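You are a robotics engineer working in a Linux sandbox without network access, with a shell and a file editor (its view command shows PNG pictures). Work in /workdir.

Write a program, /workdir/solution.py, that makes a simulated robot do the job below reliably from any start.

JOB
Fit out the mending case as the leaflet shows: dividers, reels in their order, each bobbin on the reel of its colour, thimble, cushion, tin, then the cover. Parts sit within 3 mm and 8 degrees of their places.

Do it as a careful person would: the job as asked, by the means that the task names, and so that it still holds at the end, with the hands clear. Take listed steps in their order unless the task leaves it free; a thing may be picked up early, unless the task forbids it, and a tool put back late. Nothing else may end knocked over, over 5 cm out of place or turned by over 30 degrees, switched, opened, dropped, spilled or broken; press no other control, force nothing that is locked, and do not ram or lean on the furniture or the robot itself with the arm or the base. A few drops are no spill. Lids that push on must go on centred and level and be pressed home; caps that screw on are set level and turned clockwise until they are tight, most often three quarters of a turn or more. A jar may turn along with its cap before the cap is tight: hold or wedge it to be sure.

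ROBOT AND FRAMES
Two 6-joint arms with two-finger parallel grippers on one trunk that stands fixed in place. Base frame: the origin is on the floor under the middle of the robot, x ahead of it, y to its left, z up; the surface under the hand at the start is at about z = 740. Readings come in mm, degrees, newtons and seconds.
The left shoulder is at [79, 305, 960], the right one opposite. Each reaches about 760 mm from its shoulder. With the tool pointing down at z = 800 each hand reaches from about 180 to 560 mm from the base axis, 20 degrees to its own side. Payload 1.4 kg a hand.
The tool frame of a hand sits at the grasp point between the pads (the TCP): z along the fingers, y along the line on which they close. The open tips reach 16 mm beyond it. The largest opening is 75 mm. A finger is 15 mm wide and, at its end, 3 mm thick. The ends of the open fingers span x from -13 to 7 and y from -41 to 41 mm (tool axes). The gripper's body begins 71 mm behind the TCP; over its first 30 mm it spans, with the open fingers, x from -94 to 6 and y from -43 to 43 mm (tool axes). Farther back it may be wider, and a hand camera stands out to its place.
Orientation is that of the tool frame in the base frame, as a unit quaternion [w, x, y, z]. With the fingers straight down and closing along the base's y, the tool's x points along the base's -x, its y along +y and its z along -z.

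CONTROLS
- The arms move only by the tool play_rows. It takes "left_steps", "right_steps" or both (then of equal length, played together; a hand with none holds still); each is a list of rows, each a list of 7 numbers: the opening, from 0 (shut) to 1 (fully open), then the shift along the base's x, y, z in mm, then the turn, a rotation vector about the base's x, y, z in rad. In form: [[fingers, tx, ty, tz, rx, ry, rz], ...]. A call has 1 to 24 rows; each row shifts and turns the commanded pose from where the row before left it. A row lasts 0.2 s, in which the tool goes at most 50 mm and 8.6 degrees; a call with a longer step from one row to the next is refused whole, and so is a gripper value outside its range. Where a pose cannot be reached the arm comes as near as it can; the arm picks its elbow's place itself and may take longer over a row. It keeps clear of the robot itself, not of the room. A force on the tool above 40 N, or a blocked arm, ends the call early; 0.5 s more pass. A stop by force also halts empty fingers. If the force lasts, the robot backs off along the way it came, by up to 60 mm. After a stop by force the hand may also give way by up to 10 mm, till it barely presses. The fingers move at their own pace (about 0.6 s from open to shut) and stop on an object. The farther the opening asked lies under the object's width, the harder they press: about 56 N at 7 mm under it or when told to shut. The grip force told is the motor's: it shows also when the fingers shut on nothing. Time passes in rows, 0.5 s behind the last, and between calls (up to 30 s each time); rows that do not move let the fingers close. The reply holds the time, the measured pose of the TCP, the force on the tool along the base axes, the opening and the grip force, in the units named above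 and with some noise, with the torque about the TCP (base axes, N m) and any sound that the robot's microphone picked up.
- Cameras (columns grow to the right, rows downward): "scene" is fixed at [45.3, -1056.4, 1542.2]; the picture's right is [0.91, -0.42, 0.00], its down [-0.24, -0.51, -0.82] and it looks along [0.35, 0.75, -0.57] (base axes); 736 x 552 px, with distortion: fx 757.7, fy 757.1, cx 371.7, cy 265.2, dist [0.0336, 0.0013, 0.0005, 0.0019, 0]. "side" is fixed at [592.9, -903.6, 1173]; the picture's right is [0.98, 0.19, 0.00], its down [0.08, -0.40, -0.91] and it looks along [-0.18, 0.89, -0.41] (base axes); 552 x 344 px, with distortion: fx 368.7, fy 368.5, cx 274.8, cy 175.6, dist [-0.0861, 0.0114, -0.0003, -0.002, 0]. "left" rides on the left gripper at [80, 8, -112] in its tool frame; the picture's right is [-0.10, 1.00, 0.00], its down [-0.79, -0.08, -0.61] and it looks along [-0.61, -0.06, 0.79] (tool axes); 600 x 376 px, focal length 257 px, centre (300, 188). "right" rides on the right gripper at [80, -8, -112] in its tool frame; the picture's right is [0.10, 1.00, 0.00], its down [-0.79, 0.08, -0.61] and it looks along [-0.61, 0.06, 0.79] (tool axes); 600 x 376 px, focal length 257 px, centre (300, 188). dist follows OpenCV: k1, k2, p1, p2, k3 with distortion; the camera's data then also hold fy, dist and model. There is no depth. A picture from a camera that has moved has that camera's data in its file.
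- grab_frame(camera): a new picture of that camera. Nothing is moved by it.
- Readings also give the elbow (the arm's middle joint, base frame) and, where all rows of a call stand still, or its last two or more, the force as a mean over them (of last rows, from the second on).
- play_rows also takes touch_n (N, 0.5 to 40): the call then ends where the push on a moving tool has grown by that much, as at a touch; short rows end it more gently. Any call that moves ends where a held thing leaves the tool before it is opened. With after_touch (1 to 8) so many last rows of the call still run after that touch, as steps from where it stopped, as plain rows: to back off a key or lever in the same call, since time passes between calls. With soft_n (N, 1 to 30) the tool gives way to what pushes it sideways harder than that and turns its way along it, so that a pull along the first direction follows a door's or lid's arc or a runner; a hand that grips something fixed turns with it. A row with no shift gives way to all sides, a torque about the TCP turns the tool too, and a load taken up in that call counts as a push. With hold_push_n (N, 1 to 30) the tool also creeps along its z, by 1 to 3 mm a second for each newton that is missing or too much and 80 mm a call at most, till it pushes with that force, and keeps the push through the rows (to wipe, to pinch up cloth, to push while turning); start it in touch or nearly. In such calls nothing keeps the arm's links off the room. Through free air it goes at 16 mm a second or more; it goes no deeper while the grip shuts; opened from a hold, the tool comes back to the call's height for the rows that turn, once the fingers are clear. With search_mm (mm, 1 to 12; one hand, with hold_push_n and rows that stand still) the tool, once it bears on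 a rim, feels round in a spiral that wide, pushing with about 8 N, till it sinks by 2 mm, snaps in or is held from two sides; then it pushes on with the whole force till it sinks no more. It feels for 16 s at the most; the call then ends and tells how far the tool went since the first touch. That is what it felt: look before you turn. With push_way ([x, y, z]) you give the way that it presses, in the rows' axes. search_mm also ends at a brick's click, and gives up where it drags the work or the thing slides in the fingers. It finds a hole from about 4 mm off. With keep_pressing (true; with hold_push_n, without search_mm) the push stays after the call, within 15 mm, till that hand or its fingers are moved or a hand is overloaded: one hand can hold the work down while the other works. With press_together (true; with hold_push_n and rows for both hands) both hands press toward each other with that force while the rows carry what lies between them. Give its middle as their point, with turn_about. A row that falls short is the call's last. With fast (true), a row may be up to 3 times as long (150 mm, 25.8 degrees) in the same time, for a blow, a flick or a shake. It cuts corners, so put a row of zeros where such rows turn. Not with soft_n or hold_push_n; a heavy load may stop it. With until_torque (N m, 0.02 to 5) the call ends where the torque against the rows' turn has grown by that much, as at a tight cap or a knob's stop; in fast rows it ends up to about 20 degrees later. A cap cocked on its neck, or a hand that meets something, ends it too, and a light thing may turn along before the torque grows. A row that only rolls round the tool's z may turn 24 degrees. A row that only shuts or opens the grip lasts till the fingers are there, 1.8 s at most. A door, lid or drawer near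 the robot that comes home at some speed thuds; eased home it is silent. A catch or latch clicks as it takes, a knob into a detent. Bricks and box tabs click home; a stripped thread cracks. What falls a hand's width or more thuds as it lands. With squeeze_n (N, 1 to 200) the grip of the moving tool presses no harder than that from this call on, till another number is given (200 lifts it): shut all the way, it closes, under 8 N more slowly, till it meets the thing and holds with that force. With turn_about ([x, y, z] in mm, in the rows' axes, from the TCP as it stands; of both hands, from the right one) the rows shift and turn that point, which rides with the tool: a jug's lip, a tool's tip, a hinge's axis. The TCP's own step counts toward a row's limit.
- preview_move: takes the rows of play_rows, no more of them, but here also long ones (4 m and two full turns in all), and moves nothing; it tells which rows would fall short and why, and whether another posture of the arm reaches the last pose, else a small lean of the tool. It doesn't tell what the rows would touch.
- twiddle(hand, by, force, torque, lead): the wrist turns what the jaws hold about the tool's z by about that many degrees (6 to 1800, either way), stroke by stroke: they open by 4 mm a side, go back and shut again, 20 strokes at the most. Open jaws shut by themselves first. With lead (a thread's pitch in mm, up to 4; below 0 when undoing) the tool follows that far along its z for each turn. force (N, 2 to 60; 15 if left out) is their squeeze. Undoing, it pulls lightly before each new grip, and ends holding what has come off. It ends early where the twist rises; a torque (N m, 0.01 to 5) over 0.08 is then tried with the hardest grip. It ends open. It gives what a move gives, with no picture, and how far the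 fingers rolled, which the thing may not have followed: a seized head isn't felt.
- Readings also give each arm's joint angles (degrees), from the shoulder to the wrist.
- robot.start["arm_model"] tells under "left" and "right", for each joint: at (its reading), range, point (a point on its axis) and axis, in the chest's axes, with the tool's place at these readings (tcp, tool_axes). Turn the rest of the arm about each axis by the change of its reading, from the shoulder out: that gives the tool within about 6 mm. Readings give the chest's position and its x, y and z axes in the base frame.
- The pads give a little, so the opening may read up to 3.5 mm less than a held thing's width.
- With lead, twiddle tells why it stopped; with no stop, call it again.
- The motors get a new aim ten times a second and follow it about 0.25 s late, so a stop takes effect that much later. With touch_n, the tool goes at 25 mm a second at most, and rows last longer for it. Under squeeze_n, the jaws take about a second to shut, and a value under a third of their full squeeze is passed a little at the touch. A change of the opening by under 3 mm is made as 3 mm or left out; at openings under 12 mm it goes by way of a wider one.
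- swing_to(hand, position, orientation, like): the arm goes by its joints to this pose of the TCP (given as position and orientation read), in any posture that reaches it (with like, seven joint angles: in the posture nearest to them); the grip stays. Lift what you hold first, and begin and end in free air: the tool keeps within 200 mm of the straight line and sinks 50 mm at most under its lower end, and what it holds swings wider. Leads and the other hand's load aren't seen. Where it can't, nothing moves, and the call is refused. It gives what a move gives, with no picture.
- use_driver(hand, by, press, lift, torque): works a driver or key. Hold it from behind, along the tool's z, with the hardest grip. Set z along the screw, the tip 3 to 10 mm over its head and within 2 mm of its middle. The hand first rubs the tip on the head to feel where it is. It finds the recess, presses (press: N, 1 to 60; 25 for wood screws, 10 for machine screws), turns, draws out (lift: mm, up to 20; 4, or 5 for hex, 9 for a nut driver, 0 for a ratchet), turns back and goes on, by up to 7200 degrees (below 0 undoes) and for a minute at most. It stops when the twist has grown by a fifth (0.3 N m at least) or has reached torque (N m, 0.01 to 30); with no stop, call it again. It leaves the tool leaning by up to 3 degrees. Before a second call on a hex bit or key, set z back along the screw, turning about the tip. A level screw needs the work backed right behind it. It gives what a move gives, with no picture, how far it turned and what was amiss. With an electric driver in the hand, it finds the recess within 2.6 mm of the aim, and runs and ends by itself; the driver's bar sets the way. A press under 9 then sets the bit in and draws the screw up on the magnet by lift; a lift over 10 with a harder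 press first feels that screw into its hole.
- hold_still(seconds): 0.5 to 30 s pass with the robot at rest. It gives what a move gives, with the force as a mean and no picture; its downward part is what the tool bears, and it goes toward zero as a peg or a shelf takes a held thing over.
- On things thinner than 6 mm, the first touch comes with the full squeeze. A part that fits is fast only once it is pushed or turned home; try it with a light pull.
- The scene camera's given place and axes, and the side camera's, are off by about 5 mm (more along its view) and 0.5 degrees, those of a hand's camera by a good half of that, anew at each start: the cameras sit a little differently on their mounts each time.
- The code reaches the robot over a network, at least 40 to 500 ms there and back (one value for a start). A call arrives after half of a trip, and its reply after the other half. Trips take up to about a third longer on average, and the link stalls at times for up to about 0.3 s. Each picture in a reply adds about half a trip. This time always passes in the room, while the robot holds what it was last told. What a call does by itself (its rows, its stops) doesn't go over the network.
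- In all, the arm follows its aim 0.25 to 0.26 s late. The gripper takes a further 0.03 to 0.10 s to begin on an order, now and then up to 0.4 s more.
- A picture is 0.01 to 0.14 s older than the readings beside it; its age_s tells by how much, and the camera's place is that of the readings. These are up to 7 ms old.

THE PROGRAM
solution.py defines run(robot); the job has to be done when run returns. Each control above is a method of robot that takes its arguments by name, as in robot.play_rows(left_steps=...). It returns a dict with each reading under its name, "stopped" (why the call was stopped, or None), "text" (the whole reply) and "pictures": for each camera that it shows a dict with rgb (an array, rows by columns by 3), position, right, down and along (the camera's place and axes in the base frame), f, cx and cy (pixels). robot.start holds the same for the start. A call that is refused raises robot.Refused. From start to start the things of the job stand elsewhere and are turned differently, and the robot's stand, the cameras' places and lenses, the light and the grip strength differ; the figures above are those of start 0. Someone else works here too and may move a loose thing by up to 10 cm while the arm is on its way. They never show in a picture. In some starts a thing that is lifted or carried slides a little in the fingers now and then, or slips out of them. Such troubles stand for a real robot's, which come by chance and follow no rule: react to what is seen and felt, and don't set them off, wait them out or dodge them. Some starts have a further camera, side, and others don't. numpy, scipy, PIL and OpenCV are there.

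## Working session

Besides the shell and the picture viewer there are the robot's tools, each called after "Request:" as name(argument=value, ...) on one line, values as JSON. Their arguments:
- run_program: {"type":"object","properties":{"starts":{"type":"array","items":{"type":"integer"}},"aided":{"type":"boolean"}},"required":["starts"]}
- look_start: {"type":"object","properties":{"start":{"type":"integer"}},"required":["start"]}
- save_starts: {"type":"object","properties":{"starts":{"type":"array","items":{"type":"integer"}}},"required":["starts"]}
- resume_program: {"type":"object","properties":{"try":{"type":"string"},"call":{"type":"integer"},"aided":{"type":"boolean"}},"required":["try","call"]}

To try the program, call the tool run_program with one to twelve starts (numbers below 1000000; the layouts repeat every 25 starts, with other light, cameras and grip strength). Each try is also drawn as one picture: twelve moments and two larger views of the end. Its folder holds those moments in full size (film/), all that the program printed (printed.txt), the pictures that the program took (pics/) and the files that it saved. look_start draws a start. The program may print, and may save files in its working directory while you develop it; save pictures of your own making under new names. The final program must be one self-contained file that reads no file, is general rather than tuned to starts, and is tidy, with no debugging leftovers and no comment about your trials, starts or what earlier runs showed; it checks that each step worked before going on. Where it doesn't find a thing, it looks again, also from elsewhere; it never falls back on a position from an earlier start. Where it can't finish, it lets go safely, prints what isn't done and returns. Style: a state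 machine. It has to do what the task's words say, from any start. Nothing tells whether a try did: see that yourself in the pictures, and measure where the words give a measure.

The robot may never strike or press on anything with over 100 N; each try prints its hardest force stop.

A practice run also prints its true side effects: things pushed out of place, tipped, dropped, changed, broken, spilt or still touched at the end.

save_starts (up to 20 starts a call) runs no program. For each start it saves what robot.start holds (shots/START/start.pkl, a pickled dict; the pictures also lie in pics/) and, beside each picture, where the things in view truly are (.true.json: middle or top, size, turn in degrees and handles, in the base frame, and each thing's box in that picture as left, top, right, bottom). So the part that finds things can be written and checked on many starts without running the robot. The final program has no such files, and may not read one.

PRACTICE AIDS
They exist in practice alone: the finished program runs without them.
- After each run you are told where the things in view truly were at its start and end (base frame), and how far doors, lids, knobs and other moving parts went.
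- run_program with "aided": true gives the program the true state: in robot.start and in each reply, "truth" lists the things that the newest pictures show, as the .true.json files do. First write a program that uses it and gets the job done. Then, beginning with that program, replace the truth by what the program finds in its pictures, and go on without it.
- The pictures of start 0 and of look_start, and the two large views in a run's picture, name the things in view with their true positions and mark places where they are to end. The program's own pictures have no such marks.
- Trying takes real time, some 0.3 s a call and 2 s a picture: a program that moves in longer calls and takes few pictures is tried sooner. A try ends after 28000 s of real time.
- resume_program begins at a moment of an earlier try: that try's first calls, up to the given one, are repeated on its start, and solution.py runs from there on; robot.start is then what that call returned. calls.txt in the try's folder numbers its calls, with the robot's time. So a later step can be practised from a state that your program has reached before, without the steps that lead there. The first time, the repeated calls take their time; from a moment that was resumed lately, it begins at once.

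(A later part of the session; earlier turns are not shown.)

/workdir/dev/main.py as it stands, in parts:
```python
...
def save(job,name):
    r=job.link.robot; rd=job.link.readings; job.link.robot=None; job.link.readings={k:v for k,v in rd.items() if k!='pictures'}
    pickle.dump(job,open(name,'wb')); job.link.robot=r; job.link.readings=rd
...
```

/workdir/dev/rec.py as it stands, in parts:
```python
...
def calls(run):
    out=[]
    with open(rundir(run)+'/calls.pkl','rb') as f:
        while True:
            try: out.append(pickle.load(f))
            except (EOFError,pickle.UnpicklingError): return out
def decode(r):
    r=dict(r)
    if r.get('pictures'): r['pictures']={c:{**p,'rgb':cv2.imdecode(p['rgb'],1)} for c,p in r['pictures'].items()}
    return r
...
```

```bash
cd /workdir/dev; cat src/50_arm.py src/35_hand.py; cat src/30_models.py
```

```text
# ---------------------------------------------------------------- the arms

ROWS_PER_CALL, ROW_SHIFT, ROW_TURN, ROW_BEND = 24, 46.0, 8.0, 6.0


class Setback(Exception):
    """A step did not go as planned."""


class Link:
    """The robot, with its newest readings."""

    def __init__(self, robot):
        self.robot, self.readings = robot, robot.start

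    def call(self, control, **arguments):
        try:
            self.readings = getattr(self.robot, control)(**arguments)
        except self.robot.Refused as refusal:
            raise Setback(f"{control} was refused: {refusal}") from refusal
        return self.readings


class Arm:
    """An arm with its gripper and camera.

    Poses are true ones unless they are called readings; aim is the reading that was last asked for.
    """

    def __init__(self, link, side):
        self.link, self.side = link, side
        self.sign = 1 if side == "left" else -1
        self.kinematics = Kinematics(self.sign)
        self.aim, self.opening, self.load, self.grey = self.reading, FULL_OPENING, None, None
        self.rest = pointing_down((250, 450 * self.sign, 950), 35 * self.sign)
        view = link.readings["pictures"][side]
        axes = Rotation.from_matrix(np.transpose([view["right"], view["down"], view["along"]]))
        self.mount = inv(self.reading) @ pose(view["position"], axes.as_matrix())

    def sensed(self, name):
        return np.array(self.link.readings[f"{self.side}_{name}"], float)

    @property
    def reading(self):
        w, x, y, z = self.sensed("orientation")
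        return pose(self.sensed("position"), Rotation.from_quat([x, y, z, w]).as_matrix())

    @property
    def pose(self):
        return self.kinematics.truth_for(self.reading)

    @property
    def width(self):
        return float(self.sensed("width"))

    def reach_to(self, points):
        return norm((points - self.kinematics.shoulder)[..., :2], axis=-1)

    def snap(self):
        self.link.call("hold_still", seconds=0.5)
        return self.link.robot.grab_frame(camera=self.side)["pictures"][self.side]

    def find_fingers(self, least_support):
        """Set the camera's place on the hand by where it sees the open fingers."""
        view = self.snap()
        picture = Picture(view, self.mount, np.median(view["rgb"][60:150], (0, 1)), [])
        fits = [Fit(picture, finger_outline(), guess, (0.2, 0.2, 0.2, 8, 8, 8), (14, 8, 4, 2, 2))
                for guess in pose(np.array([*itertools.product((-7, 0, 7), repeat=3)]))]
        best = max(fits, key=lambda fit: fit.support)
        if best.support > least_support:
            self.mount = inv(best.pose) @ self.mount
        return best.support > least_support

    def look(self):
        view = self.snap()
        tool, (joints, _) = self.pose, self.kinematics.inverse(self.reading)
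        if self.grey is None:
            self.grey = table_grey(Picture(view, tool @ self.mount, 1.0, []))
        hand = placed(hand_solids(self.width), tool)
        return Picture(view, tool @ self.mount, self.grey, hand, joints)

    def play(self, steps, **options):
        """Play steps, each a turn in degrees and a shift."""
        rows = [[self.opening / FULL_OPENING, *step[3:].tolist(), *np.radians(step[:3]).tolist()]
                for step in np.atleast_2d(steps)]
        for first in range(0, len(rows), ROWS_PER_CALL):
            options[f"{self.side}_steps"] = rows[first:first + ROWS_PER_CALL]
            stopped = self.link.call("play_rows", **options)["stopped"]
            if stopped:
                self.aim = self.reading
                raise Setback(f"the {self.side} hand was stopped: {stopped}")

    def follow(self, readings):
        if self.kinematics.inverse(readings[-1])[1] > LONGEST_STRETCH - 1:
            raise Setback(f"the {self.side} hand does not reach that far")
        readings = np.concatenate([[self.aim], readings])
        self.play(difference(readings[:-1], readings[1:]))
        self.aim = readings[-1]

    def glide(self, target, step=30.0):
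        """Go straight to the target, in steps no longer than that."""
        start = self.kinematics.truth_for(self.aim)
        way = difference(start, target)
        count = int(max(norm(way[3:]) / step, norm(way[:3]) / ROW_TURN * 1.1)) + 1
        self.follow(self.kinematics.reading_for(straight(start, target, count)))

    def allow_for_lag(self, share):
        """Take that share of how far the tool trails its aim in free air as there to stay."""
        self.aim = self.aim @ from_twist(share * to_twist(inv(self.aim) @ self.reading))

    def settle(self, target, points, allowed, tries):
        """Go to the target until the joints' friction leaves these tool points near enough."""
        self.glide(target, 12)
        for _ in range(tries):
            off = (apply(self.pose, points) - apply(target, points)) * (1, 1, 0.6)
            if norm(off, axis=1).max() > allowed:
                self.allow_for_lag(0.5)
                self.glide(target, 12)

    def set_jaws(self, opening, **options):
        self.opening = float(np.clip(opening, 0, FULL_OPENING))
        self.play(np.zeros(6), **options)

    def room(self, tools, obstacles):
        """How much room the hand and its load have at each of these poses."""
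        points = [hand_points(max(self.opening, self.width))]
        if self.load:
            points += [apply(self.load.local, solid.surface(10)) for solid in self.load.solids]
        return clearance(tools, np.concatenate(points), obstacles)

    def inward(self, tool):
        return unit((self.kinematics.shoulder - tool[..., :3, 3]) * (1, 1, 0))

    def raised(self, tool, rise):
        """The pose so much higher, and nearer to the shoulder where the reach demands it."""
        poses = shifted(tool, rise * EZ + np.outer(np.arange(0, rise + 4, 3), self.inward(tool)))
        return poses[np.argmax(np.minimum(self.kinematics.slack(poses), 0))]

    def arc(self, start, end):
        """The readings on the way from one pose to another with every joint turning evenly."""
        ends = self.kinematics.reading_for(np.array([start, end]))
        (first, last), _ = self.kinematics.inverse(ends)
        for count in itertools.count(int(abs(last[2] - first[2]) / ROW_BEND) + 1):
            path = self.kinematics.forward(np.linspace(first, last, count + 1))
            steps = difference(path[:-1], path[1:])
            if (norm(steps[:, 3:], axis=1).max() < ROW_SHIFT
                    and norm(steps[:, :3], axis=1).max() < ROW_TURN):
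                return path[1:]

    def ways(self, start, end):
        """Paths of readings from one pose to another: low ones, higher ones, then detours."""
        rises = sorted(itertools.product(range(0, 151, 30), repeat=2), key=sum)
        detours = np.array([*(shifted(tool, 60 * EZ + pull * self.inward(tool))
                              for pull in (120, 240) for tool in (start, *straight(start, end, 2))),
                            pointing_down((330, 230 * self.sign, 940), 0, 10)])
        detours = detours[self.kinematics.slack(detours) > 0, None]
        for detour, (first, last) in [*itertools.product([[]], rises),
                                      *itertools.product(detours, ((60, 60), (150, 150)))]:
            stops = [self.raised(start, first), *detour, self.raised(end, last)]
            legs = [self.arc(*pair) for pair in itertools.pairwise(stops)]
            if first:
                legs.insert(0, self.kinematics.reading_for(straight(start, stops[0], first // 30)))
            if last:
                legs.append(self.kinematics.reading_for(straight(stops[-1], end, last // 30)))
            yield np.concatenate(legs)

    def route(self, target, obstacles):
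        """The first way to the target that keeps clear of the obstacles."""
        start = self.kinematics.truth_for(self.aim)
        ends = np.array([start, target])
        room_at_ends = self.room(ends, obstacles)

        def free(tools, enough):
            away = norm(tools[:, None, :3, 3] - ends[:, :3, 3], axis=2)
            needed = (room_at_ends - 1.5 + 0.25 * np.maximum(away - 50, 0)).min(1)
            return (self.room(tools, obstacles) >= np.minimum(needed, enough)).all()

        for enough in (22, 10):
            for path in self.ways(start, target):
                tools = np.concatenate([[start], self.kinematics.truth_for(path)])
                steps = (straight(a, b, 3) for a, b in itertools.pairwise(tools))
                if free(tools, enough) and all(free(step, enough) for step in steps):
                    return path
        raise Setback(f"the {self.side} hand has no free way")

    def travel(self, target, obstacles):
        self.follow(self.route(target, obstacles))
        self.allow_for_lag(0.25)

    def viewpoint(self, point, obstacles, swivel=0.0, tilt=0.0, distance=260.0):
        """The pose nearest to the wished one that shows the point above the fingertips."""
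        wishes = np.array(list(itertools.product(range(-30, 31, 15), range(-10, 46, 5),
                                                 range(0, 301, 20))))
        wishes = wishes[np.argsort(np.abs(wishes - (0, tilt, 0)) @ (0.7, 1, 0.3), kind="stable")]
        yaws = bearing(point - self.kinematics.shoulder) + swivel + wishes[:, 0]
        ahead = self.mount[:3, 3] + np.outer(distance + wishes[:, 2], turn(EY, -15) @ EZ)
        tools = pointing_down(point, yaws, wishes[:, 1]) @ pose(-ahead)
        for tool in tools[self.kinematics.slack(tools) > 6]:
            if self.room(tool, obstacles)[0] > 20:
                return tool
        raise Setback(f"the {self.side} hand has nowhere to look from")
# ---------------------------------------------------------------- the hand, in its tool frame

FULL_OPENING, FINGERTIP = 75.0, 16.0
FINGER_SECTIONS = ((16, -6, 3), (0, -21, 5), (-30, -46, 15), (-55, -95, 29), (-72, -95, 29))
FINGERS = [[Solid([(x, side * y, z) for z, back, thickness in sections
                   for x in (back, 7.5) for y in (0, thickness)])
            for sections in (FINGER_SECTIONS[:3], FINGER_SECTIONS[2:])] for side in (-1, 1)]
PALM = Solid.box((-96, 12), (-58, 58), (-105, -55))
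WRIST_BODY = [Solid.round(36, (-135, -100), (-44, 0)), Solid.round(84, (-205, -130), (-44, 0)),
              Solid.round(50, (-280, -205), (-44, 0)),
              Solid.box((-10, 80), (-14, 14), (-130, -114)),
              Solid.box((-11, 11), (-22, 22), (-21, 2)).at(pose((80, 0, -112), turn(EY, -37.7)))]
FINGER_POINTS = [np.concatenate([tip.surface(5), root.surface(11)]) for tip, root in FINGERS]
BODY_POINTS = np.concatenate([solid.surface(18) for solid in (PALM, *WRIST_BODY)])


def hand_solids(opening):
    return [PALM] + [solid.at(pose(side * opening / 2 * EY))
                     for side, finger in zip((-1, 1), FINGERS) for solid in finger]


def hand_points(opening):
    return np.concatenate([BODY_POINTS, *(finger + side * opening / 2 * EY
                                          for side, finger in zip((-1, 1), FINGER_POINTS))])


def finger_outline():
    """The edges of the open fingers as the hand's own camera sees them."""
    outer = ((10, 2.37), (5, 3.28), (0, 4.2), (-10, 5.78), (-20, 9.21), (-30, 13.56),
             (-40, 17.7), (-50, 21.82))
    inner = ((8, -13.59), (3, -18.11), (-4, -22.8), (-12, -27.78), (-20, -32.86), (-30, -39.21))
    edges = []
    for side in (-1, 1):
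        pad = np.array([1.8, side * FULL_OPENING / 2, -1.5])
        for corners, inward, step in (
                ([(6, side * y, z) for z, y in outer], -side * EY, 2.1),
                ([(x, 0, z) for z, x in inner], EX, 2.1),
                ([(6, side * y, 12.95) for y in (0.8, 2.0)], -EZ, 0.4)):
            edges += [line(pad + a, pad + b, inward, -BRIGHT, (-EZ,), step)
                      for a, b in itertools.pairwise(corners)]
    return Model(edges)
# ---------------------------------------------------------------- the things, in mm

UP, OUT, IN, DOWN = (0, 1), (1, 0), (-1, 0), (0, -1)


def around_middle(half_x, half_y):
    return (-half_x, half_x), (-half_y, half_y)


# The case: x along its length, y toward the spindles, z up from the table.
FLOOR, RIM, SPINDLE_TOP, SPINDLES = 8.0, 32.0, 62.0, (-90, -30, 30, 90)
CASE = Model(
    [rectangle(*around_middle(120, 64), RIM, OUT, BRIGHT, (UP, IN)),
     rectangle(*around_middle(124.5, 68.3), RIM, IN, LIT_WOOD, (UP, (-1, 0.3))),
     rectangle(*around_middle(130.6, 74.6), 7.7, IN, WOODY, (UP, IN)),
     rectangle(*around_middle(130.8, 74.7), 2.0, UP, WOODY, (OUT,)),
     rectangle((70.2, 109.9), (-55.1, -11.2), 10.4, IN, CRIMSON, (UP, IN), 3),
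     *(circle((x, -33.1, 14.7), radius, inward, BRIGHT, (UP, (-inward[0], 0.3)))
       for x, radius, inward in ((-30, 24.65, IN), (-30, 22.4, OUT),
                                 (30, 21.15, IN), (30, 18.9, OUT)))],
    [*(Solid.box(x, y, (0, RIM - 1)) for x, y in (
        ((-125, 125), (-69, -64.5)), ((-125, 125), (64.5, 69)),
        ((-125, -120.5), (-69, 69)), ((120.5, 125), (-69, 69)))),
     Solid.box(*around_middle(129.5, 73.5), (0, FLOOR - 1)),
     *(Solid.round(2.5, (FLOOR, SPINDLE_TOP), (x, 33)) for x in SPINDLES)])

# A divider: x along its length, z up from its lower edge. The rack's origin is under the long one.
DIVIDER_HEIGHT, RACK_PLATE, RACK_PITCH = 24.0, 6.0, 40.0


def divider(half_length, notches):
    """Its short edges count several times, as they alone tell where it lies lengthwise."""
    ends = np.sort([-half_length, half_length, *np.add.outer(notches, (-3.7, 3.7)).ravel()])
    edges = []
    for first, last in ends.reshape(-1, 2):
        for side, end in ((-1, first), (1, last)):
            y, z = 2.25 * side, DIVIDER_HEIGHT
            edges.append(line((first, y, z), (last, y, z), -side * EY, BRIGHT, step=3))
            edges += 4 * [line((end, -1.5, z), (end, 1.5, z), -side * EX, BRIGHT, step=1.5)]
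    for side in (-1, 1):
        x = side * half_length
        edges += 4 * [line((x, -1.5, 2), (x, 1.5, 2), EZ, PALE, (side * EX,), 1.5)]
    return Model(edges, [Solid.box(*around_middle(half_length - 0.5, 1.5), (0, 23))])


LONG_DIVIDER, SHORT_DIVIDER = divider(119.7, (-60, 0, 60)), divider(63.7, ())
RACK = Model([rectangle((-100.3, 100.3), (-140.2, 20.2), 5.0, IN, ANY_CHANGE, (UP, IN))])


def far_rim(radius, z, colour):
    return circle((0, 0, z), radius, IN, colour, (UP, IN), 48)


def near_rim(radius, z, colour):
    return circle((0, 0, z), radius, IN, colour, (UP, OUT), 48)


def band(radius, z, colour):
    return circle((0, 0, z), radius, UP, colour, (OUT,), 48)


def bore(z):
    return circle((0, 0, z), 3.0, OUT, BRIGHT, (UP,), 16)


REEL = Model([far_rim(14.45, 38, BRIGHT), bore(38), band(14.3, 35, BRIGHT),
              band(13.4, 3.3, -BRIGHT)], flanks=[((13.4, 4), (13.4, 26), ANY_CHANGE)])
BLACK_BOBBIN = Model([far_rim(10.0, 12, -BRIGHT), band(10.1, 0.2, -BRIGHT)])
BOBBIN = Model([far_rim(10.4, 12, ANY_CHANGE), near_rim(10.4, 12, BRIGHT), bore(12),
                band(10.4, 0.2, ANY_CHANGE)])
THIMBLE = Model([far_rim(7.85, 20.9, BRIGHT), near_rim(7.85, 20.9, BRIGHT), band(9, 0, ANY_CHANGE)])
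CUSHION = Model([circle((0, 0, 34.7), 18.1, IN, PINK, ((0.35, 1), IN), 48),
                 circle((0, 0, 34.7), 18.1, IN, BRIGHT, ((-0.35, 1), OUT), 48),
                 band(18.8, 20.7, PINK), band(20.3, 0, WOODY)],
                flanks=[((20.5, 5), (20.5, 16), WOODY)])
TIN = Model([far_rim(16.2, 46, ANY_CHANGE), near_rim(16.2, 46, ANY_CHANGE), band(17, 35.5, -YELLOW),
             band(17, 30.2, YELLOW), band(17, 10.2, -YELLOW), band(17, 1.0, YELLOW)])

COVER_HEIGHT, KNOB_TOP = 62.0, 84.0


def cover(emphasis):
    """The knob's edges count so many times; from low down they alone tell how far off it is."""
    return Model([rectangle(*around_middle(130, 74.3), COVER_HEIGHT, IN, BRIGHT, (UP, IN), 6),
                  rectangle(*around_middle(130, 74), 0, UP, BRIGHT, (OUT,), 6),
                  rectangle(*around_middle(128, 72.3), 0, UP, BRIGHT, (IN,), 6),
                  *emphasis * [circle((0, 0, 82.8), 11.9, IN, BRIGHT, (UP, IN), 24),
                               circle((0, 0, 83.2), 11.5, DOWN, BRIGHT, (DOWN, OUT), 24)]],
                 [Solid.round(11.6, (72.5, 82))],
                 emphasis * [((12.4, 72.5), (12.4, 82), BRIGHT), ((7.6, 63), (7.6, 67.5), BRIGHT)])


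COVER, COVER_BY_ITS_KNOB = cover(1), cover(6)
```

```bash
cd /workdir/dev; cat lg.sh; ./lg.sh 38 50 103 130 "xxx" | cut -c1-200; echo; ./lg.sh 38 53 300 420 "xxx" | cut -c1-200 | tail -70
```

```text
#!/bin/bash
# lg.sh run start from to [grep -v pattern]
awk -v a=$3 -v b=$4 '$1>=a && $1<=b' /workdir/runs/0$1_start$2/log.txt | grep -v -E "${5:-zzz}" | sed -E 's/ +/ /g; s/\[ /[/g; s/-0\. /0 /g; s/ 0\. / 0 /g; s/ cpu=.*//' | cut -c1-118
103 found leaflet [748. -146.1 740. ] -6.0
103 found rack [487.9 295.8 740. ] -75.8
103 found cushion [516.4 -295.1 739.9] -0.0
103 found tin [659.7 -278.4 739.9] -0.0
103 found red reel [518. -198.5 740. ] 0.0
103 found blue reel [409.4 -193.9 740.1] 0.0
103 found green reel [616.7 -416.4 740. ] 0.0
103 found black reel [428.1 -443.7 740.1] 0.0
103 found red bobbin [376.6 -410.5 739.9] 0.0
103 found blue bobbin [689.6 -175.2 740. ] 0.0
103 found green bobbin [366.9 -267.9 739.9] -0.0
103 found black bobbin [533.4 -452.7 740. ] 0.0
103 found thimble [362.9 9.3 740. ] 0.0
103 found cover [668.4 277.9 738. ] 66.3
103 STATE PLAN t=111
103 STATE PICK thimble left tilt 15 cost 64 from [363. 9.] yaw -45 to [440. 120.] yaw -30 seat False t=111
108 fit thimble 3 0.94 36 [0. 0 0 -1.7 1.7 0.1]
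111 fit thimble 3 0.93 39 [0. 0 0 0.1 0.2 0.1]
115 hold thimble [0.1 -0.2 -0.3 0 0.3 -0.2] F [-1.3 1.9 0.5] w 16.8
119 fit thimble 3 0.74 27 [0. -0.2 0 -0.2 -0.3 0.2]
119 fit thimble 3 0.10 4 [0. 0 0 0 0 -0.]
119 fit thimble 3 0.03 1 [0 0 0 -0.2 0.1 -0.1]
119 fit thimble 3 0.00 0 [0. 0 0. -0.1 0 0 ]
119 fit thimble 3 0.73 27 [0. -0.4 0 2.9 -0.2 1.1]
119 STATE SET_DOWN t=149
120 PRINT SET_DOWN: the left hand was stopped: stopped in row 3 (left hand): the held thing left the tool; the command
120 STATE RECOVER t=151
122 STATE PLAN t=153
122 STATE SEARCH t=153

333 fit long divider 3 0.82 50 [0. -0.1 0.3 -0.1 -0.3 -1.3]
333 fit long divider 3 0.80 48 [0. -0.1 0.4 -0.2 -0.6 -0.5]
333 fit long divider 3 0.83 50 [0. 0.1 0.4 0.5 -0.7 1. ]
333 fit long divider 3 0.55 33 [0. 0 0.2 0 -0.2 -0.6]
333 fit long divider 3 0.75 46 [0. 0 0.2 0.9 -0.3 -0.4]
333 STATE SEAT t=392
336 fit case 3 0.97 273 [-0.2 -0.1 0.2 -0.8 2.5 -1. ]
336 fit long divider 3 0.87 53 [0. -0.1 0.1 0.8 -0.1 -1.4]
336 fit long divider 3 0.83 50 [0. 0 0.1 0.5 -0.4 -0.3]
336 fit long divider 3 0.87 52 [0. 0.1 0.1 1.2 -0.4 1.2]
336 fit long divider 3 0.73 45 [0. -0.1 0.1 0 -0.1 -1.9]
336 fit long divider 3 0.84 52 [0. 0 0.1 1.7 0 -0.4]
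341 fit case 3 0.98 268 [-0.1 -0.1 0 0 0.2 -1.1]
341 sight 0.3 [-0.1 -0.1 -0.1 0.1 0.1 0 ] F [-0.8 0 1.1] w 3.3
347 fit case 3 0.92 226 [-0.4 0.1 0.1 -1.2 -0.9 -4.6]
347 sight 1.4 [0.3 1. 0.1 -1.3 0.4 9.9] F [-0.5 0.6 22.2] w 3.3
347 lower False [0.3 1. 0.1 -1.3 0.4 9.9] F [-0.5 0.6 22.2]
348 PRINT SEAT: the long divider does not go in
348 STATE RECOVER t=410
349 STATE PLAN t=411
349 STATE PICK long divider left tilt 15 cost 48 from [401. 9.] yaw -72 to [500. 240.] yaw 15 seat False t=411
349 STATE SET_DOWN t=411
352 fit long divider 3 0.82 49 [0. 0.1 0.4 0.5 0.1 0.6]
352 fit long divider 3 0.37 22 [0 0 0.1 0 0.6 0 ]
352 fit long divider 3 0.37 22 [0 0 0.1 0 0.5 0 ]
352 fit long divider 3 0.48 29 [0. 0 -0.7 -0.3 -0.4 0.3]
352 fit long divider 3 0.32 19 [0. 0 -0.7 0 -0.3 0.5]
359 fit long divider 3 0.94 139 [0 -0.1 -0.1 -0.6 1.4 1.6]
359 STATE PLAN t=423
359 STATE PICK long divider left tilt 15 cost 9 from [505. 243.] yaw 15 to [0. 0.] yaw 0 seat True t=423
363 fit long divider 3 1.00 136 [0 -0.1 -0.1 0.1 -0.8 1.5]
366 fit long divider 3 0.92 140 [0. -0.1 -0.3 -1.4 -0.8 1.1]
369 hold long divider [-0.1 0.1 -0.1 0.2 0.9 -0.8] F [-4.9 0.9 0.5] w 3.3
373 fit long divider 3 0.87 54 [0 0.1 0 0 0 1. ]
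373 fit long divider 3 0.87 52 [0 0.1 0 -0.4 -0.2 1.8]
373 fit long divider 3 0.77 46 [0. 0.2 0.1 0.9 -0.3 2.4]
373 fit long divider 3 0.72 43 [0 0.1 0 0 0 0.6]
373 fit long divider 3 0.87 54 [0 0.1 0 1. 0 1.3]
373 STATE SEAT t=435
376 fit case 3 0.97 281 [-0.3 -0.1 -0.3 1.9 -0.4 -1.2]
376 fit long divider 3 0.63 38 [0. 0 0 0.3 -0.1 -0.7]
376 fit long divider 3 0.85 51 [0. -0.1 0.1 0.7 -0.5 -0.9]
376 fit long divider 3 0.85 52 [0. 0.1 0 1.5 -0.6 0.4]
376 fit long divider 3 0.48 29 [0. -0.1 0 0. -0.1 -1.1]
376 fit long divider 3 0.57 34 [0. 0.1 0 1.1 0 0.2]
380 fit case 3 0.97 263 [0 0 0.2 0 -0.2 -0.9]
380 sight 0.5 [-0.4 0.1 0 0.3 0.3 0.1] F [-1.2 2.2 -0.6] w 3.3
386 fit case 3 0.78 175 [-0.3 -0.1 0.2 -0.8 0.5 -2.4]
386 sight 1.0 [0.2 0.9 -0.2 -0.8 -0.1 1.2] F [-1.5 0.9 8.4] w 3.3
386 lower True [0.2 0.9 -0.2 -0.8 -0.1 1.2] F [-1.5 0.9 8.4]
390 STATE CHECK t=452
392 fit case 3 0.93 416 [-0.4 -0.1 -0.2 0.4 0.7 -0.3]
395 fit case 3 0.85 446 [-0.2 -0.2 -0.2 1.6 -1.5 -0.8]
395 fit long divider 3 0.94 173 [0. -0.1 0 0.2 -0.2 0.3]
395 PRINT in place: long divider
395 STATE PLAN t=458
395 STATE PICK short divider 1 left tilt 10 cost 63 from [443. 445.] yaw -55 to [-60. 0.] yaw 90 seat True t=458
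399 fit short divider 1 3 1.00 94 [0 0 0 0.2 0.5 0.2]
402 fit short divider 1 3 1.00 94 [0 0.1 0 -0.2 -0.4 -0.3]
404 hold short divider 1 [0 0.2 -0.1 -0.5 0.7 0.8] F [-1.6 -1. 0.2] w 3.0
408 fit short divider 1 3 0.94 32 [0. 0 0. -0.3 -0.2 -0.2]
408 fit short divider 1 3 0.88 30 [0. 0.3 0.1 1.1 -0.3 2. ]
408 fit short divider 1 3 0.38 13 [0. 0 0.1 0 -0.6 0.3]
408 fit short divider 1 3 0.37 11 [0. 0 0.1 0 -0.1 0.2]
408 fit short divider 1 3 0.56 20 [0. 0 -0.1 0 -0.2 0.1]
408 STATE SEAT t=471
409 PRINT SEAT: the left hand was stopped: stopped in row 9 (left hand): the held thing left the tool; the commanded p
409 STATE RECOVER t=474
411 STATE PLAN t=476
411 STATE SEARCH t=476
```

```bash
cd /workdir/dev; cat pq.py t40.py; cat src/20_vision.py; ./lg.sh 38 64 735 790 "xxx" | cut -c1-150 | grep -v "fit " 
```

```text
import sys,glob,cv2,os
from view import sheet
if os.path.exists('/workdir/v/a.png'): os.remove('/workdir/v/a.png')
d=sys.argv[1]; d=d if os.path.isdir(d) else glob.glob(f'/workdir/runs/*{d.replace("s","_start")}')[-1]
a,b,cols,scale=int(sys.argv[2]),int(sys.argv[3]),int(sys.argv[4]),float(sys.argv[5]); x0,y0,x1,y1=eval(sys.argv[6]) if len(sys.argv)>6 else (0,0,600,376)
fs=sorted((int(os.path.basename(f).split('_')[0]),f) for f in glob.glob(d+'/pics/*.png'))
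fs=[(n,f) for n,f in fs if a<=n<=b]
sheet([cv2.imread(f)[y0:y1,x0:x1,::-1] for n,f in fs],'a',cols,scale,[str(n) for n,f in fs]); print([n for n,f in fs])
"""replay a run from a checkpoint and collect the pictures as the job saw them"""
from lib import *
import main,glob,os
from rec import *
def ckfor(run,n):
    fs=sorted(glob.glob(rundir(run)+'/ck/*.pk'),key=lambda f:(int(os.path.basename(f).split('_')[0]),os.path.getmtime(f)))
    return [f for f in fs if int(os.path.basename(f).split('_')[0])<n][-1]
def replay(run,n,stop=10**9):
    f=ckfor(run,n); r=Replay(run,stop,int(os.path.basename(f).split('_')[0])); return r,main.load(f,r)
_C={}
def picture(run,n,job=None):
    if run not in _C: _C[run]={c[0]:c for c in calls(run)}
    C=_C[run]
    if job is None: job=main.load(ckfor(run,n),None)
    side,view=list(decode(C[n][3])['pictures'].items())[0]; arm=[a for a in job.arms if a.side==side][0]
    job.link.readings=C[n-1][3]; tool,(joints,_)=arm.pose,arm.kinematics.inverse(arm.reading)
    p=Picture(view,tool@arm.mount,arm.grey,placed(hand_solids(arm.width),tool),joints); p.tool=tool; p.arm=arm; return job,p
def traced(run,n0,n1):
    """replay from the checkpoint before n0 with the old sources' logic; yields nothing, use hooks"""
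# ---------------------------------------------------------------- pictures and edge fitting

# Mixes of red, green and blue, in units of the table's grey, that rise across an edge.
BRIGHT = np.array([0.4, 0.5, 0.1])
WOODY = np.array([0.9, 0.1, -0.9])
LIT_WOOD = np.array([0.9, 0.25, -0.65])
CRIMSON = np.array([0.6, -1.0, 0.2])
PALE = np.array([-0.5, 1.5, -0.3])
YELLOW = np.array([0.5, 0.4, -0.9])
PINK = np.array([0.9, -1.1, 0.3])
ANY_CHANGE = np.zeros(3)

# Colours, as ranges of warmth, greenness and brightness.
COLOURS = {
    "red": ((0.9, 9), (-9, -0.38), (-9, 9)),
    "blue": ((-9, -0.6), (-9, 9), (-9, 9)),
    "green": ((-0.5, 0.45), (0.38, 9), (-9, 9)),
    "black": ((-0.4, 0.55), (-0.2, 0.2), (-9, -0.9)),
    "pink": ((0.1, 0.75), (-0.7, -0.2), (-9, 9)),
    "yellow": ((0.45, 9), (0.13, 9), (-9, 9)),
    "wood": ((0.3, 1.7), (-0.15, 0.3), (-2, 9)),
    "white": ((-0.2, 0.25), (-0.1, 0.1), (0.22, 9)),
    "shiny": ((-0.2, 0.3), (-0.1, 0.1), (0.1, 9)),
    "steel": ((-0.15, 0.3), (-0.1, 0.1), (-1.3, -0.2)),
}


def shades(colours):
    """Warmth, greenness and brightness, each as a logarithm that is 0 on the table."""
    red, green, blue = np.moveaxis(np.log(np.maximum(colours, 0.06)), -1, 0)
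    return red - blue, green - (red + blue) / 2, (red + green + blue) / 3


class Picture:
    """A hand camera's picture, scaled so that the table is grey 1, with the camera's pose."""

    def __init__(self, data, camera, grey, hand, joints=None):
        self.rgb = (data["rgb"] / grey).astype(np.float32)
        self.smooth = cv2.GaussianBlur(self.rgb, (0, 0), 0.6)
        self.camera, self.eye, self.to_camera = camera, camera[:3, 3], inv(camera)
        self.focal, self.centre = data["f"], np.array([data["cx"], data["cy"]]) - 0.5
        self.size = np.array(self.rgb.shape[1::-1])
        self.hand, self.joints = hand, joints
        self.softness, self.faint = 0.5, 0.06

    def colours(self):
        values = np.dstack(shades(self.smooth))
        around = np.clip(100 * values[::4, ::4, 2] + 40, 0, 85).astype(np.uint8)
        values[..., 2] -= cv2.resize(cv2.medianBlur(around, 25), self.size) / 100 - 0.4
        return {name: cv2.inRange(values, *np.array(ranges, float).T) > 0
                for name, ranges in COLOURS.items()}

    def greyish(self):
        warmth, greenness, brightness = shades(cv2.GaussianBlur(self.rgb, (0, 0), 1.2))
        grey = (np.abs(warmth) < 0.3) & (np.abs(greenness) < 0.2) & (np.abs(brightness) < 0.7)
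        return cv2.erode(grey.astype(np.uint8), np.ones((3, 3), np.uint8)) > 0

    def tint(self, blur):
        """How much greener than the table its greyish parts are, which shows clear plastic."""
        greyish = self.rgb * self.greyish[..., None]
        red, green, _ = cv2.split(cv2.GaussianBlur(greyish, (0, 0), blur))
        return np.log((green + 1e-3) / (red + 1e-3))

    def tinted(self):
        """The same picture with its tint for brightness, in which edges are soft and faint."""
        other = copy.copy(self)
        other.smooth, other.softness, other.faint = cv2.merge([self.tint(2.2)] * 3), 1.6, 0.002
        return other

    def project(self, points):
        local = apply(self.to_camera, points)
        return local[..., :2] / np.maximum(local[..., 2:], 1.0) * self.focal + self.centre

    def on_plane(self, pixels, z):
        flat = (np.asarray(pixels, float) - self.centre) / self.focal
        rays = np.concatenate([flat, np.ones_like(flat[..., :1])], -1) @ self.camera[:3, :3].T
        return self.eye + rays * (z - self.eye[2]) / np.minimum(rays[..., 2:], -1e-3)

    def shows(self, points, others=(), margin=1.5):
        """Which points lie inside the picture and behind neither the hand nor the others."""
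        pixels = self.project(points)
        shown = ((pixels > 2) & (pixels < self.size - 3)).all(1)
        for solid in [*self.hand, *others]:
            if shown.any():
                shown[shown] = ~solid.hides(points[shown], self.eye, margin)
        return shown

    def sample(self, pixels, image=None):
        pixels = pixels.astype(np.float32)
        return cv2.remap(self.smooth if image is None else image, pixels[..., 0], pixels[..., 1],
                         cv2.INTER_CUBIC, borderMode=cv2.BORDER_REPLICATE)

    def pick(self, image, points):
        """The image's values at the points; its border stands for all that lies outside."""
        pixels = np.clip(self.project(points) + 0.5, 0, self.size - 1).astype(np.int32)
        return image[pixels[..., 1], pixels[..., 0]]

    def open_view(self, others):
        """The pixels that neither the hand nor the others take up."""
        return np.pad(~self.mask([*self.hand, *others], 2)[1:-1, 1:-1], 1)

    def mask(self, solids, grow=0):
        mask = np.zeros(self.size[::-1], np.uint8)
        for solid in solids:
            if apply(self.to_camera, solid.corners)[:, 2].min() > 5:
                outline = cv2.convexHull(self.project(solid.corners).round().astype(np.int32))
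                cv2.fillConvexPoly(mask, outline, 1)
        return cv2.dilate(mask, np.ones((2 * grow + 1,) * 2, np.uint8)) > 0


def edge_samples(points, along, inward, colour, faces):
    """Rows of: point, step to the next, way into its face, colour mix, two normals to be faced."""
    fields = np.broadcast_arrays(points, along, inward, colour, faces[0], faces[-1])
    return np.stack(fields, 1).astype(float)


def line(start, end, inward, colour, faces=(EZ,), step=4.0):
    start, end = np.array(start, float), np.array(end, float)
    count = max(1, round(norm(end - start) / step))
    points = start + np.outer((np.arange(count) + 0.5) / count, end - start)
    return edge_samples(points, (end - start) / count, inward, colour, faces)


def circle(centre, radius, inward, colour, faces=((0, 1),), count=36):
    """A level circle; inward and the normals are given as (outward, upward) pairs."""
    out = ring_directions(count)
    inward, *faces = [a * out + b * EZ for a, b in (inward, *faces)]
    along = np.cross(EZ, out) * 2 * np.pi * radius / count
    return edge_samples(centre + radius * out, along, inward, colour, faces)


def rectangle(x, y, z, inward, colour, faces=((0, 1),), step=4.0):
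    """A level rectangle; inward and the normals are given as (outward, upward) pairs."""
    corners = [(x[0], y[0], z), (x[1], y[0], z), (x[1], y[1], z), (x[0], y[1], z)]
    sides = []
    for k, out in enumerate((-EY, EX, EY, -EX)):
        way, *normals = [a * out + b * EZ for a, b in (inward, *faces)]
        sides.append(line(corners[k], corners[(k + 1) % 4], way, colour, normals, step))
    return np.concatenate(sides)


class Model:
    """A rigid thing: its edges, the solids that hide some of them, and its round flanks."""

    def __init__(self, edges, solids=(), flanks=()):
        self.edges, self.solids, self.flanks = np.concatenate(edges), list(solids), flanks

    def joined(self, other, frame):
        """This model with another one standing at the frame."""
        edges = other.edges.copy()
        edges[:, [0, 1, 2, 4, 5]] = edges[:, [0, 1, 2, 4, 5]] @ frame[:3, :3].T
        edges[:, 0] += frame[:3, 3]
        return Model([self.edges, edges], self.solids + placed(other.solids, frame), self.flanks)

    def edges_seen_from(self, eye):
        edges = [self.edges]
        for (r0, z0), (r1, z1), colour in self.flanks:
            spread = np.degrees(np.arccos(min(1.0, r0 / max(norm(eye[:2]), 1e-6))))
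            for side in (-1, 1):
                out = turn(EZ, side * spread) @ unit(eye * (1, 1, 0))
                edges.append(line(r0 * out + z0 * EZ, r1 * out + z1 * EZ, -out, colour,
                                  (unit(eye),), 2.0))
        edges = np.concatenate(edges)
        facing = (edges[:, 4:] * unit(eye - edges[:, 0])[:, None]).sum(2)
        edges = edges[(facing > 0.02).all(1)]
        for solid in self.solids:
            edges = edges[~solid.hides(edges[:, 0], eye)]
        return edges


def find_edges(picture, edges, frame, reach):
    """Search up to reach pixels across each edge sample: place, normal, strength, worth."""
    pixels, along, inward = (picture.project(apply(frame, edges[:, 0] + 0.1 * way))
                             for way in (0, edges[:, 1], edges[:, 2]))
    length, along = 10 * norm(along - pixels, axis=1), unit(along - pixels)
    normal = along[:, ::-1] * (-1, 1)
    normal *= np.where(((inward - pixels) * normal).sum(1) < 0, -1, 1)[:, None]
    step = 0.25 if reach < 5 else 0.5
    across = np.arange(-reach - 1, reach + 1.01, step)
    smear = np.clip(length, 1.5, 6 * picture.softness ** 2)[:, None] * along
    profile = np.mean([picture.sample((pixels + k * smear)[:, None]
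                                      + across[:, None] * normal[:, None])
                       for k in np.linspace(-1, 1, round(6 * picture.softness))], 0)
    span = round(1 / step)
    change, across = profile[:, span:] - profile[:, :-span], across[span // 2:-span // 2]
    rise = np.where(edges[:, 3].any(1)[:, None], (change * edges[:, None, 3]).sum(2),
                    norm(change, axis=2) / np.sqrt(3))
    low, mid, high = rise[:, :-2], rise[:, 1:-1], rise[:, 2:]
    merit = np.where((mid >= low) & (mid > high), np.maximum(mid, 0), 0)
    best = (np.arange(len(edges)), np.argmax(merit * np.exp(-(across[1:-1] / reach) ** 2), 1))
    bend = np.minimum(low[best] - 2 * mid[best] + high[best], -1e-9)
    offset = across[1:-1][best[1]] + step * np.clip((low[best] - high[best]) / bend / 2, -1, 1)
    return pixels + offset[:, None] * normal, normal, merit[best], np.minimum(1, length / 2.5)


class Fit:
    """A model's pose, fitted to the edges in a picture.

    spread is how far the guess may be off (degrees, mm) at the pivot, a frame in the model's own;
    support is the share of the edge samples in view that were found, and count their number.
    """

    def __init__(self, picture, model, guess, spread, reaches, others=(), pivot=np.eye(4)):
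        self.pose, self.support, self.count = guess, 0.0, 0.0
        self.information = np.zeros((6, 6))
        prior = twists_into(pivot).T / np.square(spread) @ twists_into(pivot)
        for reach in reaches:
            edges = model.edges_seen_from(apply(inv(self.pose), picture.eye))
            edges = edges[picture.shows(apply(self.pose, edges[:, 0]), others)]
            if not len(edges):
                self.support = self.count = 0.0
                return
            pixels, normal, strength, worth = find_edges(picture, edges, self.pose, reach)
            trust = worth * np.clip(strength / picture.faint - 0.5, 0, 2.5) / 2.5
            for scale in np.maximum(picture.softness, reach * np.array([0.5, 0.3, 0.2, 0.15])):
                error, slope = self.errors(picture, edges[:, 0], pixels, normal)
                weight = trust / (1 + (error / scale) ** 2) ** 2 / max(1.0, 2 * scale) ** 2
                self.information = (slope.T * weight) @ slope
                pull = slope.T @ (weight * error) + prior @ to_twist(inv(guess) @ self.pose)
                self.pose = self.pose @ from_twist(-np.linalg.solve(self.information + prior, pull))
            found = (np.abs(error) < 1.4 * picture.softness) & (strength > picture.faint)
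            self.count = worth[found].sum()
            self.support = self.count / worth.sum()

    def errors(self, picture, points, pixels, normal):
        """How far the points lie off their edges, and how that changes with the pose."""
        to_camera = picture.to_camera @ self.pose
        local = apply(to_camera, points)
        flat = local[:, :2] / local[:, 2:]
        error = ((flat * picture.focal + picture.centre - pixels) * normal).sum(1)
        push = np.c_[normal, -(flat * normal).sum(1)] * picture.focal / local[:, 2:]
        push = push @ to_camera[:3, :3]
        return error, np.c_[np.radians(np.cross(points, push)), push]
738 STATE SET_DOWN t=826
748 STATE PLAN t=838
748 STATE PICK cover left tilt 15 cost 26 from [576. 280.] yaw -135 to [0. 0.] yaw 0 seat True t=838
757 hold cover [0.3 -0.2 0.1 0.4 -0.5 0.8] F [-0.5 0.6 0.7] w 25.2
761 STATE SEAT t=852
762 PRINT SEAT: the left hand was stopped: stopped in row 5 (left hand): the held thing left the tool; the commanded p
762 STATE RECOVER t=855
763 STATE PLAN t=856
763 STATE SEARCH t=856
769 found cover [541.3 284.5 741.8] 33.8
769 STATE PLAN t=862
769 STATE PICK cover left tilt 15 cost 24 from [541. 284.] yaw 34 to [0. 0.] yaw 180 seat True t=862
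779 hold cover [0. 0 -0.1 0.1 -0.5 0 ] F [4.1 1. 2.3] w 25.2
783 STATE SEAT t=876
```

```bash
cd /workdir/dev; python - <<'E'
from rec import *
import numpy as np
from PIL import Image
ims=[]
for run,lo,hi in (('038_start50',120,130),('038_start53',409,419)):
    for n,name,kw,r in calls(run):
        if lo<=n<=hi and r.get('pictures'):
            for c,p in decode(r)['pictures'].items(): ims.append(p['rgb']); print(run,n,c)
        if lo<=n<=lo+1: print(n,name,r.get('text','')[:700])
ims=ims[:4]
W=np.vstack([np.hstack(ims[:2]),np.hstack(ims[2:4])])
Image.fromarray(W).resize((1500,940)).save('/workdir/v/a.png')
E
```

```text
120 play_rows time: 150.7
left_position: [430.0, 130.2, 793.2]
left_orientation: [0.105, 0.257, 0.961, -0.01]
left_ft_force: [0.8, 0.2, -0.6]
left_wrist_torque: [0.03, -0.01, -0.02]
left_width: 0.0
left_grasp_force: 42.8
left_joint angles: [25.6, 38.3, 0.0, 96.5, 33.2, 91.0, -4.5]
left_elbow: [225.9, 221.0, 1167.0]
right_position: [250.9, -450.2, 953.8]
right_orientation: [-0.023, 0.278, 0.96, -0.026]
right_ft_force: [-0.6, -0.4, -1.1]
right_wrist_torque: [-0.02, -0.02, -0.03]
right_width: 75.0
right_grasp_force: 0.0
right_joint angles: [-35.2, 4.9, 0.0, 105.9, 70.8, 93.7, -2.9]
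right_elbow: [94.8, -324.1, 1223.0]
left joints allow a turn about the tool's z of: [110.0, -120.0]
chest position: [0.1, -0.1, 
121 play_rows time: 151.7
left_position: [429.9, 130.2, 793.2]
left_orientation: [0.105, 0.257, 0.961, -0.01]
left_ft_force: [1.1, -0.4, -0.7]
left_mean force: [-0.33, 0.11, 0.21]
left_wrist_torque: [-0.01, 0.0, -0.02]
left_width: 20.0
left_grasp_force: 0.2
left_joint angles: [25.6, 38.3, 0.0, 96.5, 33.2, 91.0, -4.5]
left_elbow: [225.9, 221.0, 1167.0]
right_position: [250.9, -450.2, 953.8]
right_orientation: [-0.023, 0.277, 0.96, -0.026]
right_ft_force: [-0.6, 1.0, 0.8]
right_mean force: [-0.5, 0.8, -0.48]
right_wrist_torque: [-0.01, 0.02, 0.04]
right_width: 75.0
right_grasp_force: 0.0
right_joint angles: [-35.2, 4.9, 0.0, 105.9, 70.8, 93.7, -2.9]
right_elbow: [94.8, -324.1, 1223.0]
left joints allow a tu
038_start50 125 left
038_start50 128 left
409 play_rows time: 474.0
left_position: [403.3, 150.4, 854.3]
left_orientation: [0.052, -0.01, 0.999, -0.009]
left_ft_force: [2.3, -1.5, 0.5]
left_wrist_torque: [-0.04, 0.07, -0.06]
left_width: 0.0
left_grasp_force: 35.9
left_joint angles: [21.5, 30.6, 0.0, 94.1, 49.5, 91.2, 22.6]
left_elbow: [203.1, 243.0, 1187.1]
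right_position: [248.2, -457.4, 947.6]
right_orientation: [-0.02, 0.27, 0.963, -0.008]
right_ft_force: [0.8, -0.8, 0.1]
right_wrist_torque: [-0.02, 0.0, -0.03]
right_width: 30.7
right_grasp_force: 0.0
right_joint angles: [-37.6, 5.8, 0.0, 106.3, 69.6, 91.7, -6.2]
right_elbow: [96.7, -328.1, 1222.9]
left joints allow a turn about the tool's z of: [140.0, -90.0]
chest position: [0.0, -0.0, 959.9
410 play_rows time: 475.0
left_position: [403.1, 150.1, 854.3]
left_orientation: [0.051, -0.009, 0.999, -0.01]
left_ft_force: [-0.3, -0.1, 0.8]
left_mean force: [-0.06, -0.28, -0.43]
left_wrist_torque: [-0.03, 0.0, 0.01]
left_width: 20.1
left_grasp_force: 0.1
left_joint angles: [21.5, 30.6, 0.0, 94.1, 49.5, 91.2, 22.5]
left_elbow: [203.1, 243.0, 1187.1]
right_position: [248.3, -457.4, 947.6]
right_orientation: [-0.02, 0.27, 0.963, -0.008]
right_ft_force: [0.0, -0.5, 0.3]
right_mean force: [-0.31, 0.1, 0.03]
right_wrist_torque: [-0.01, 0.0, 0.0]
right_width: 30.7
right_grasp_force: 0.0
right_joint angles: [-37.6, 5.8, 0.0, 106.3, 69.6, 91.7, -6.2]
right_elbow: [96.7, -328.1, 1222.9]
left joints allow a tur
038_start53 414 left
038_start53 417 left
```

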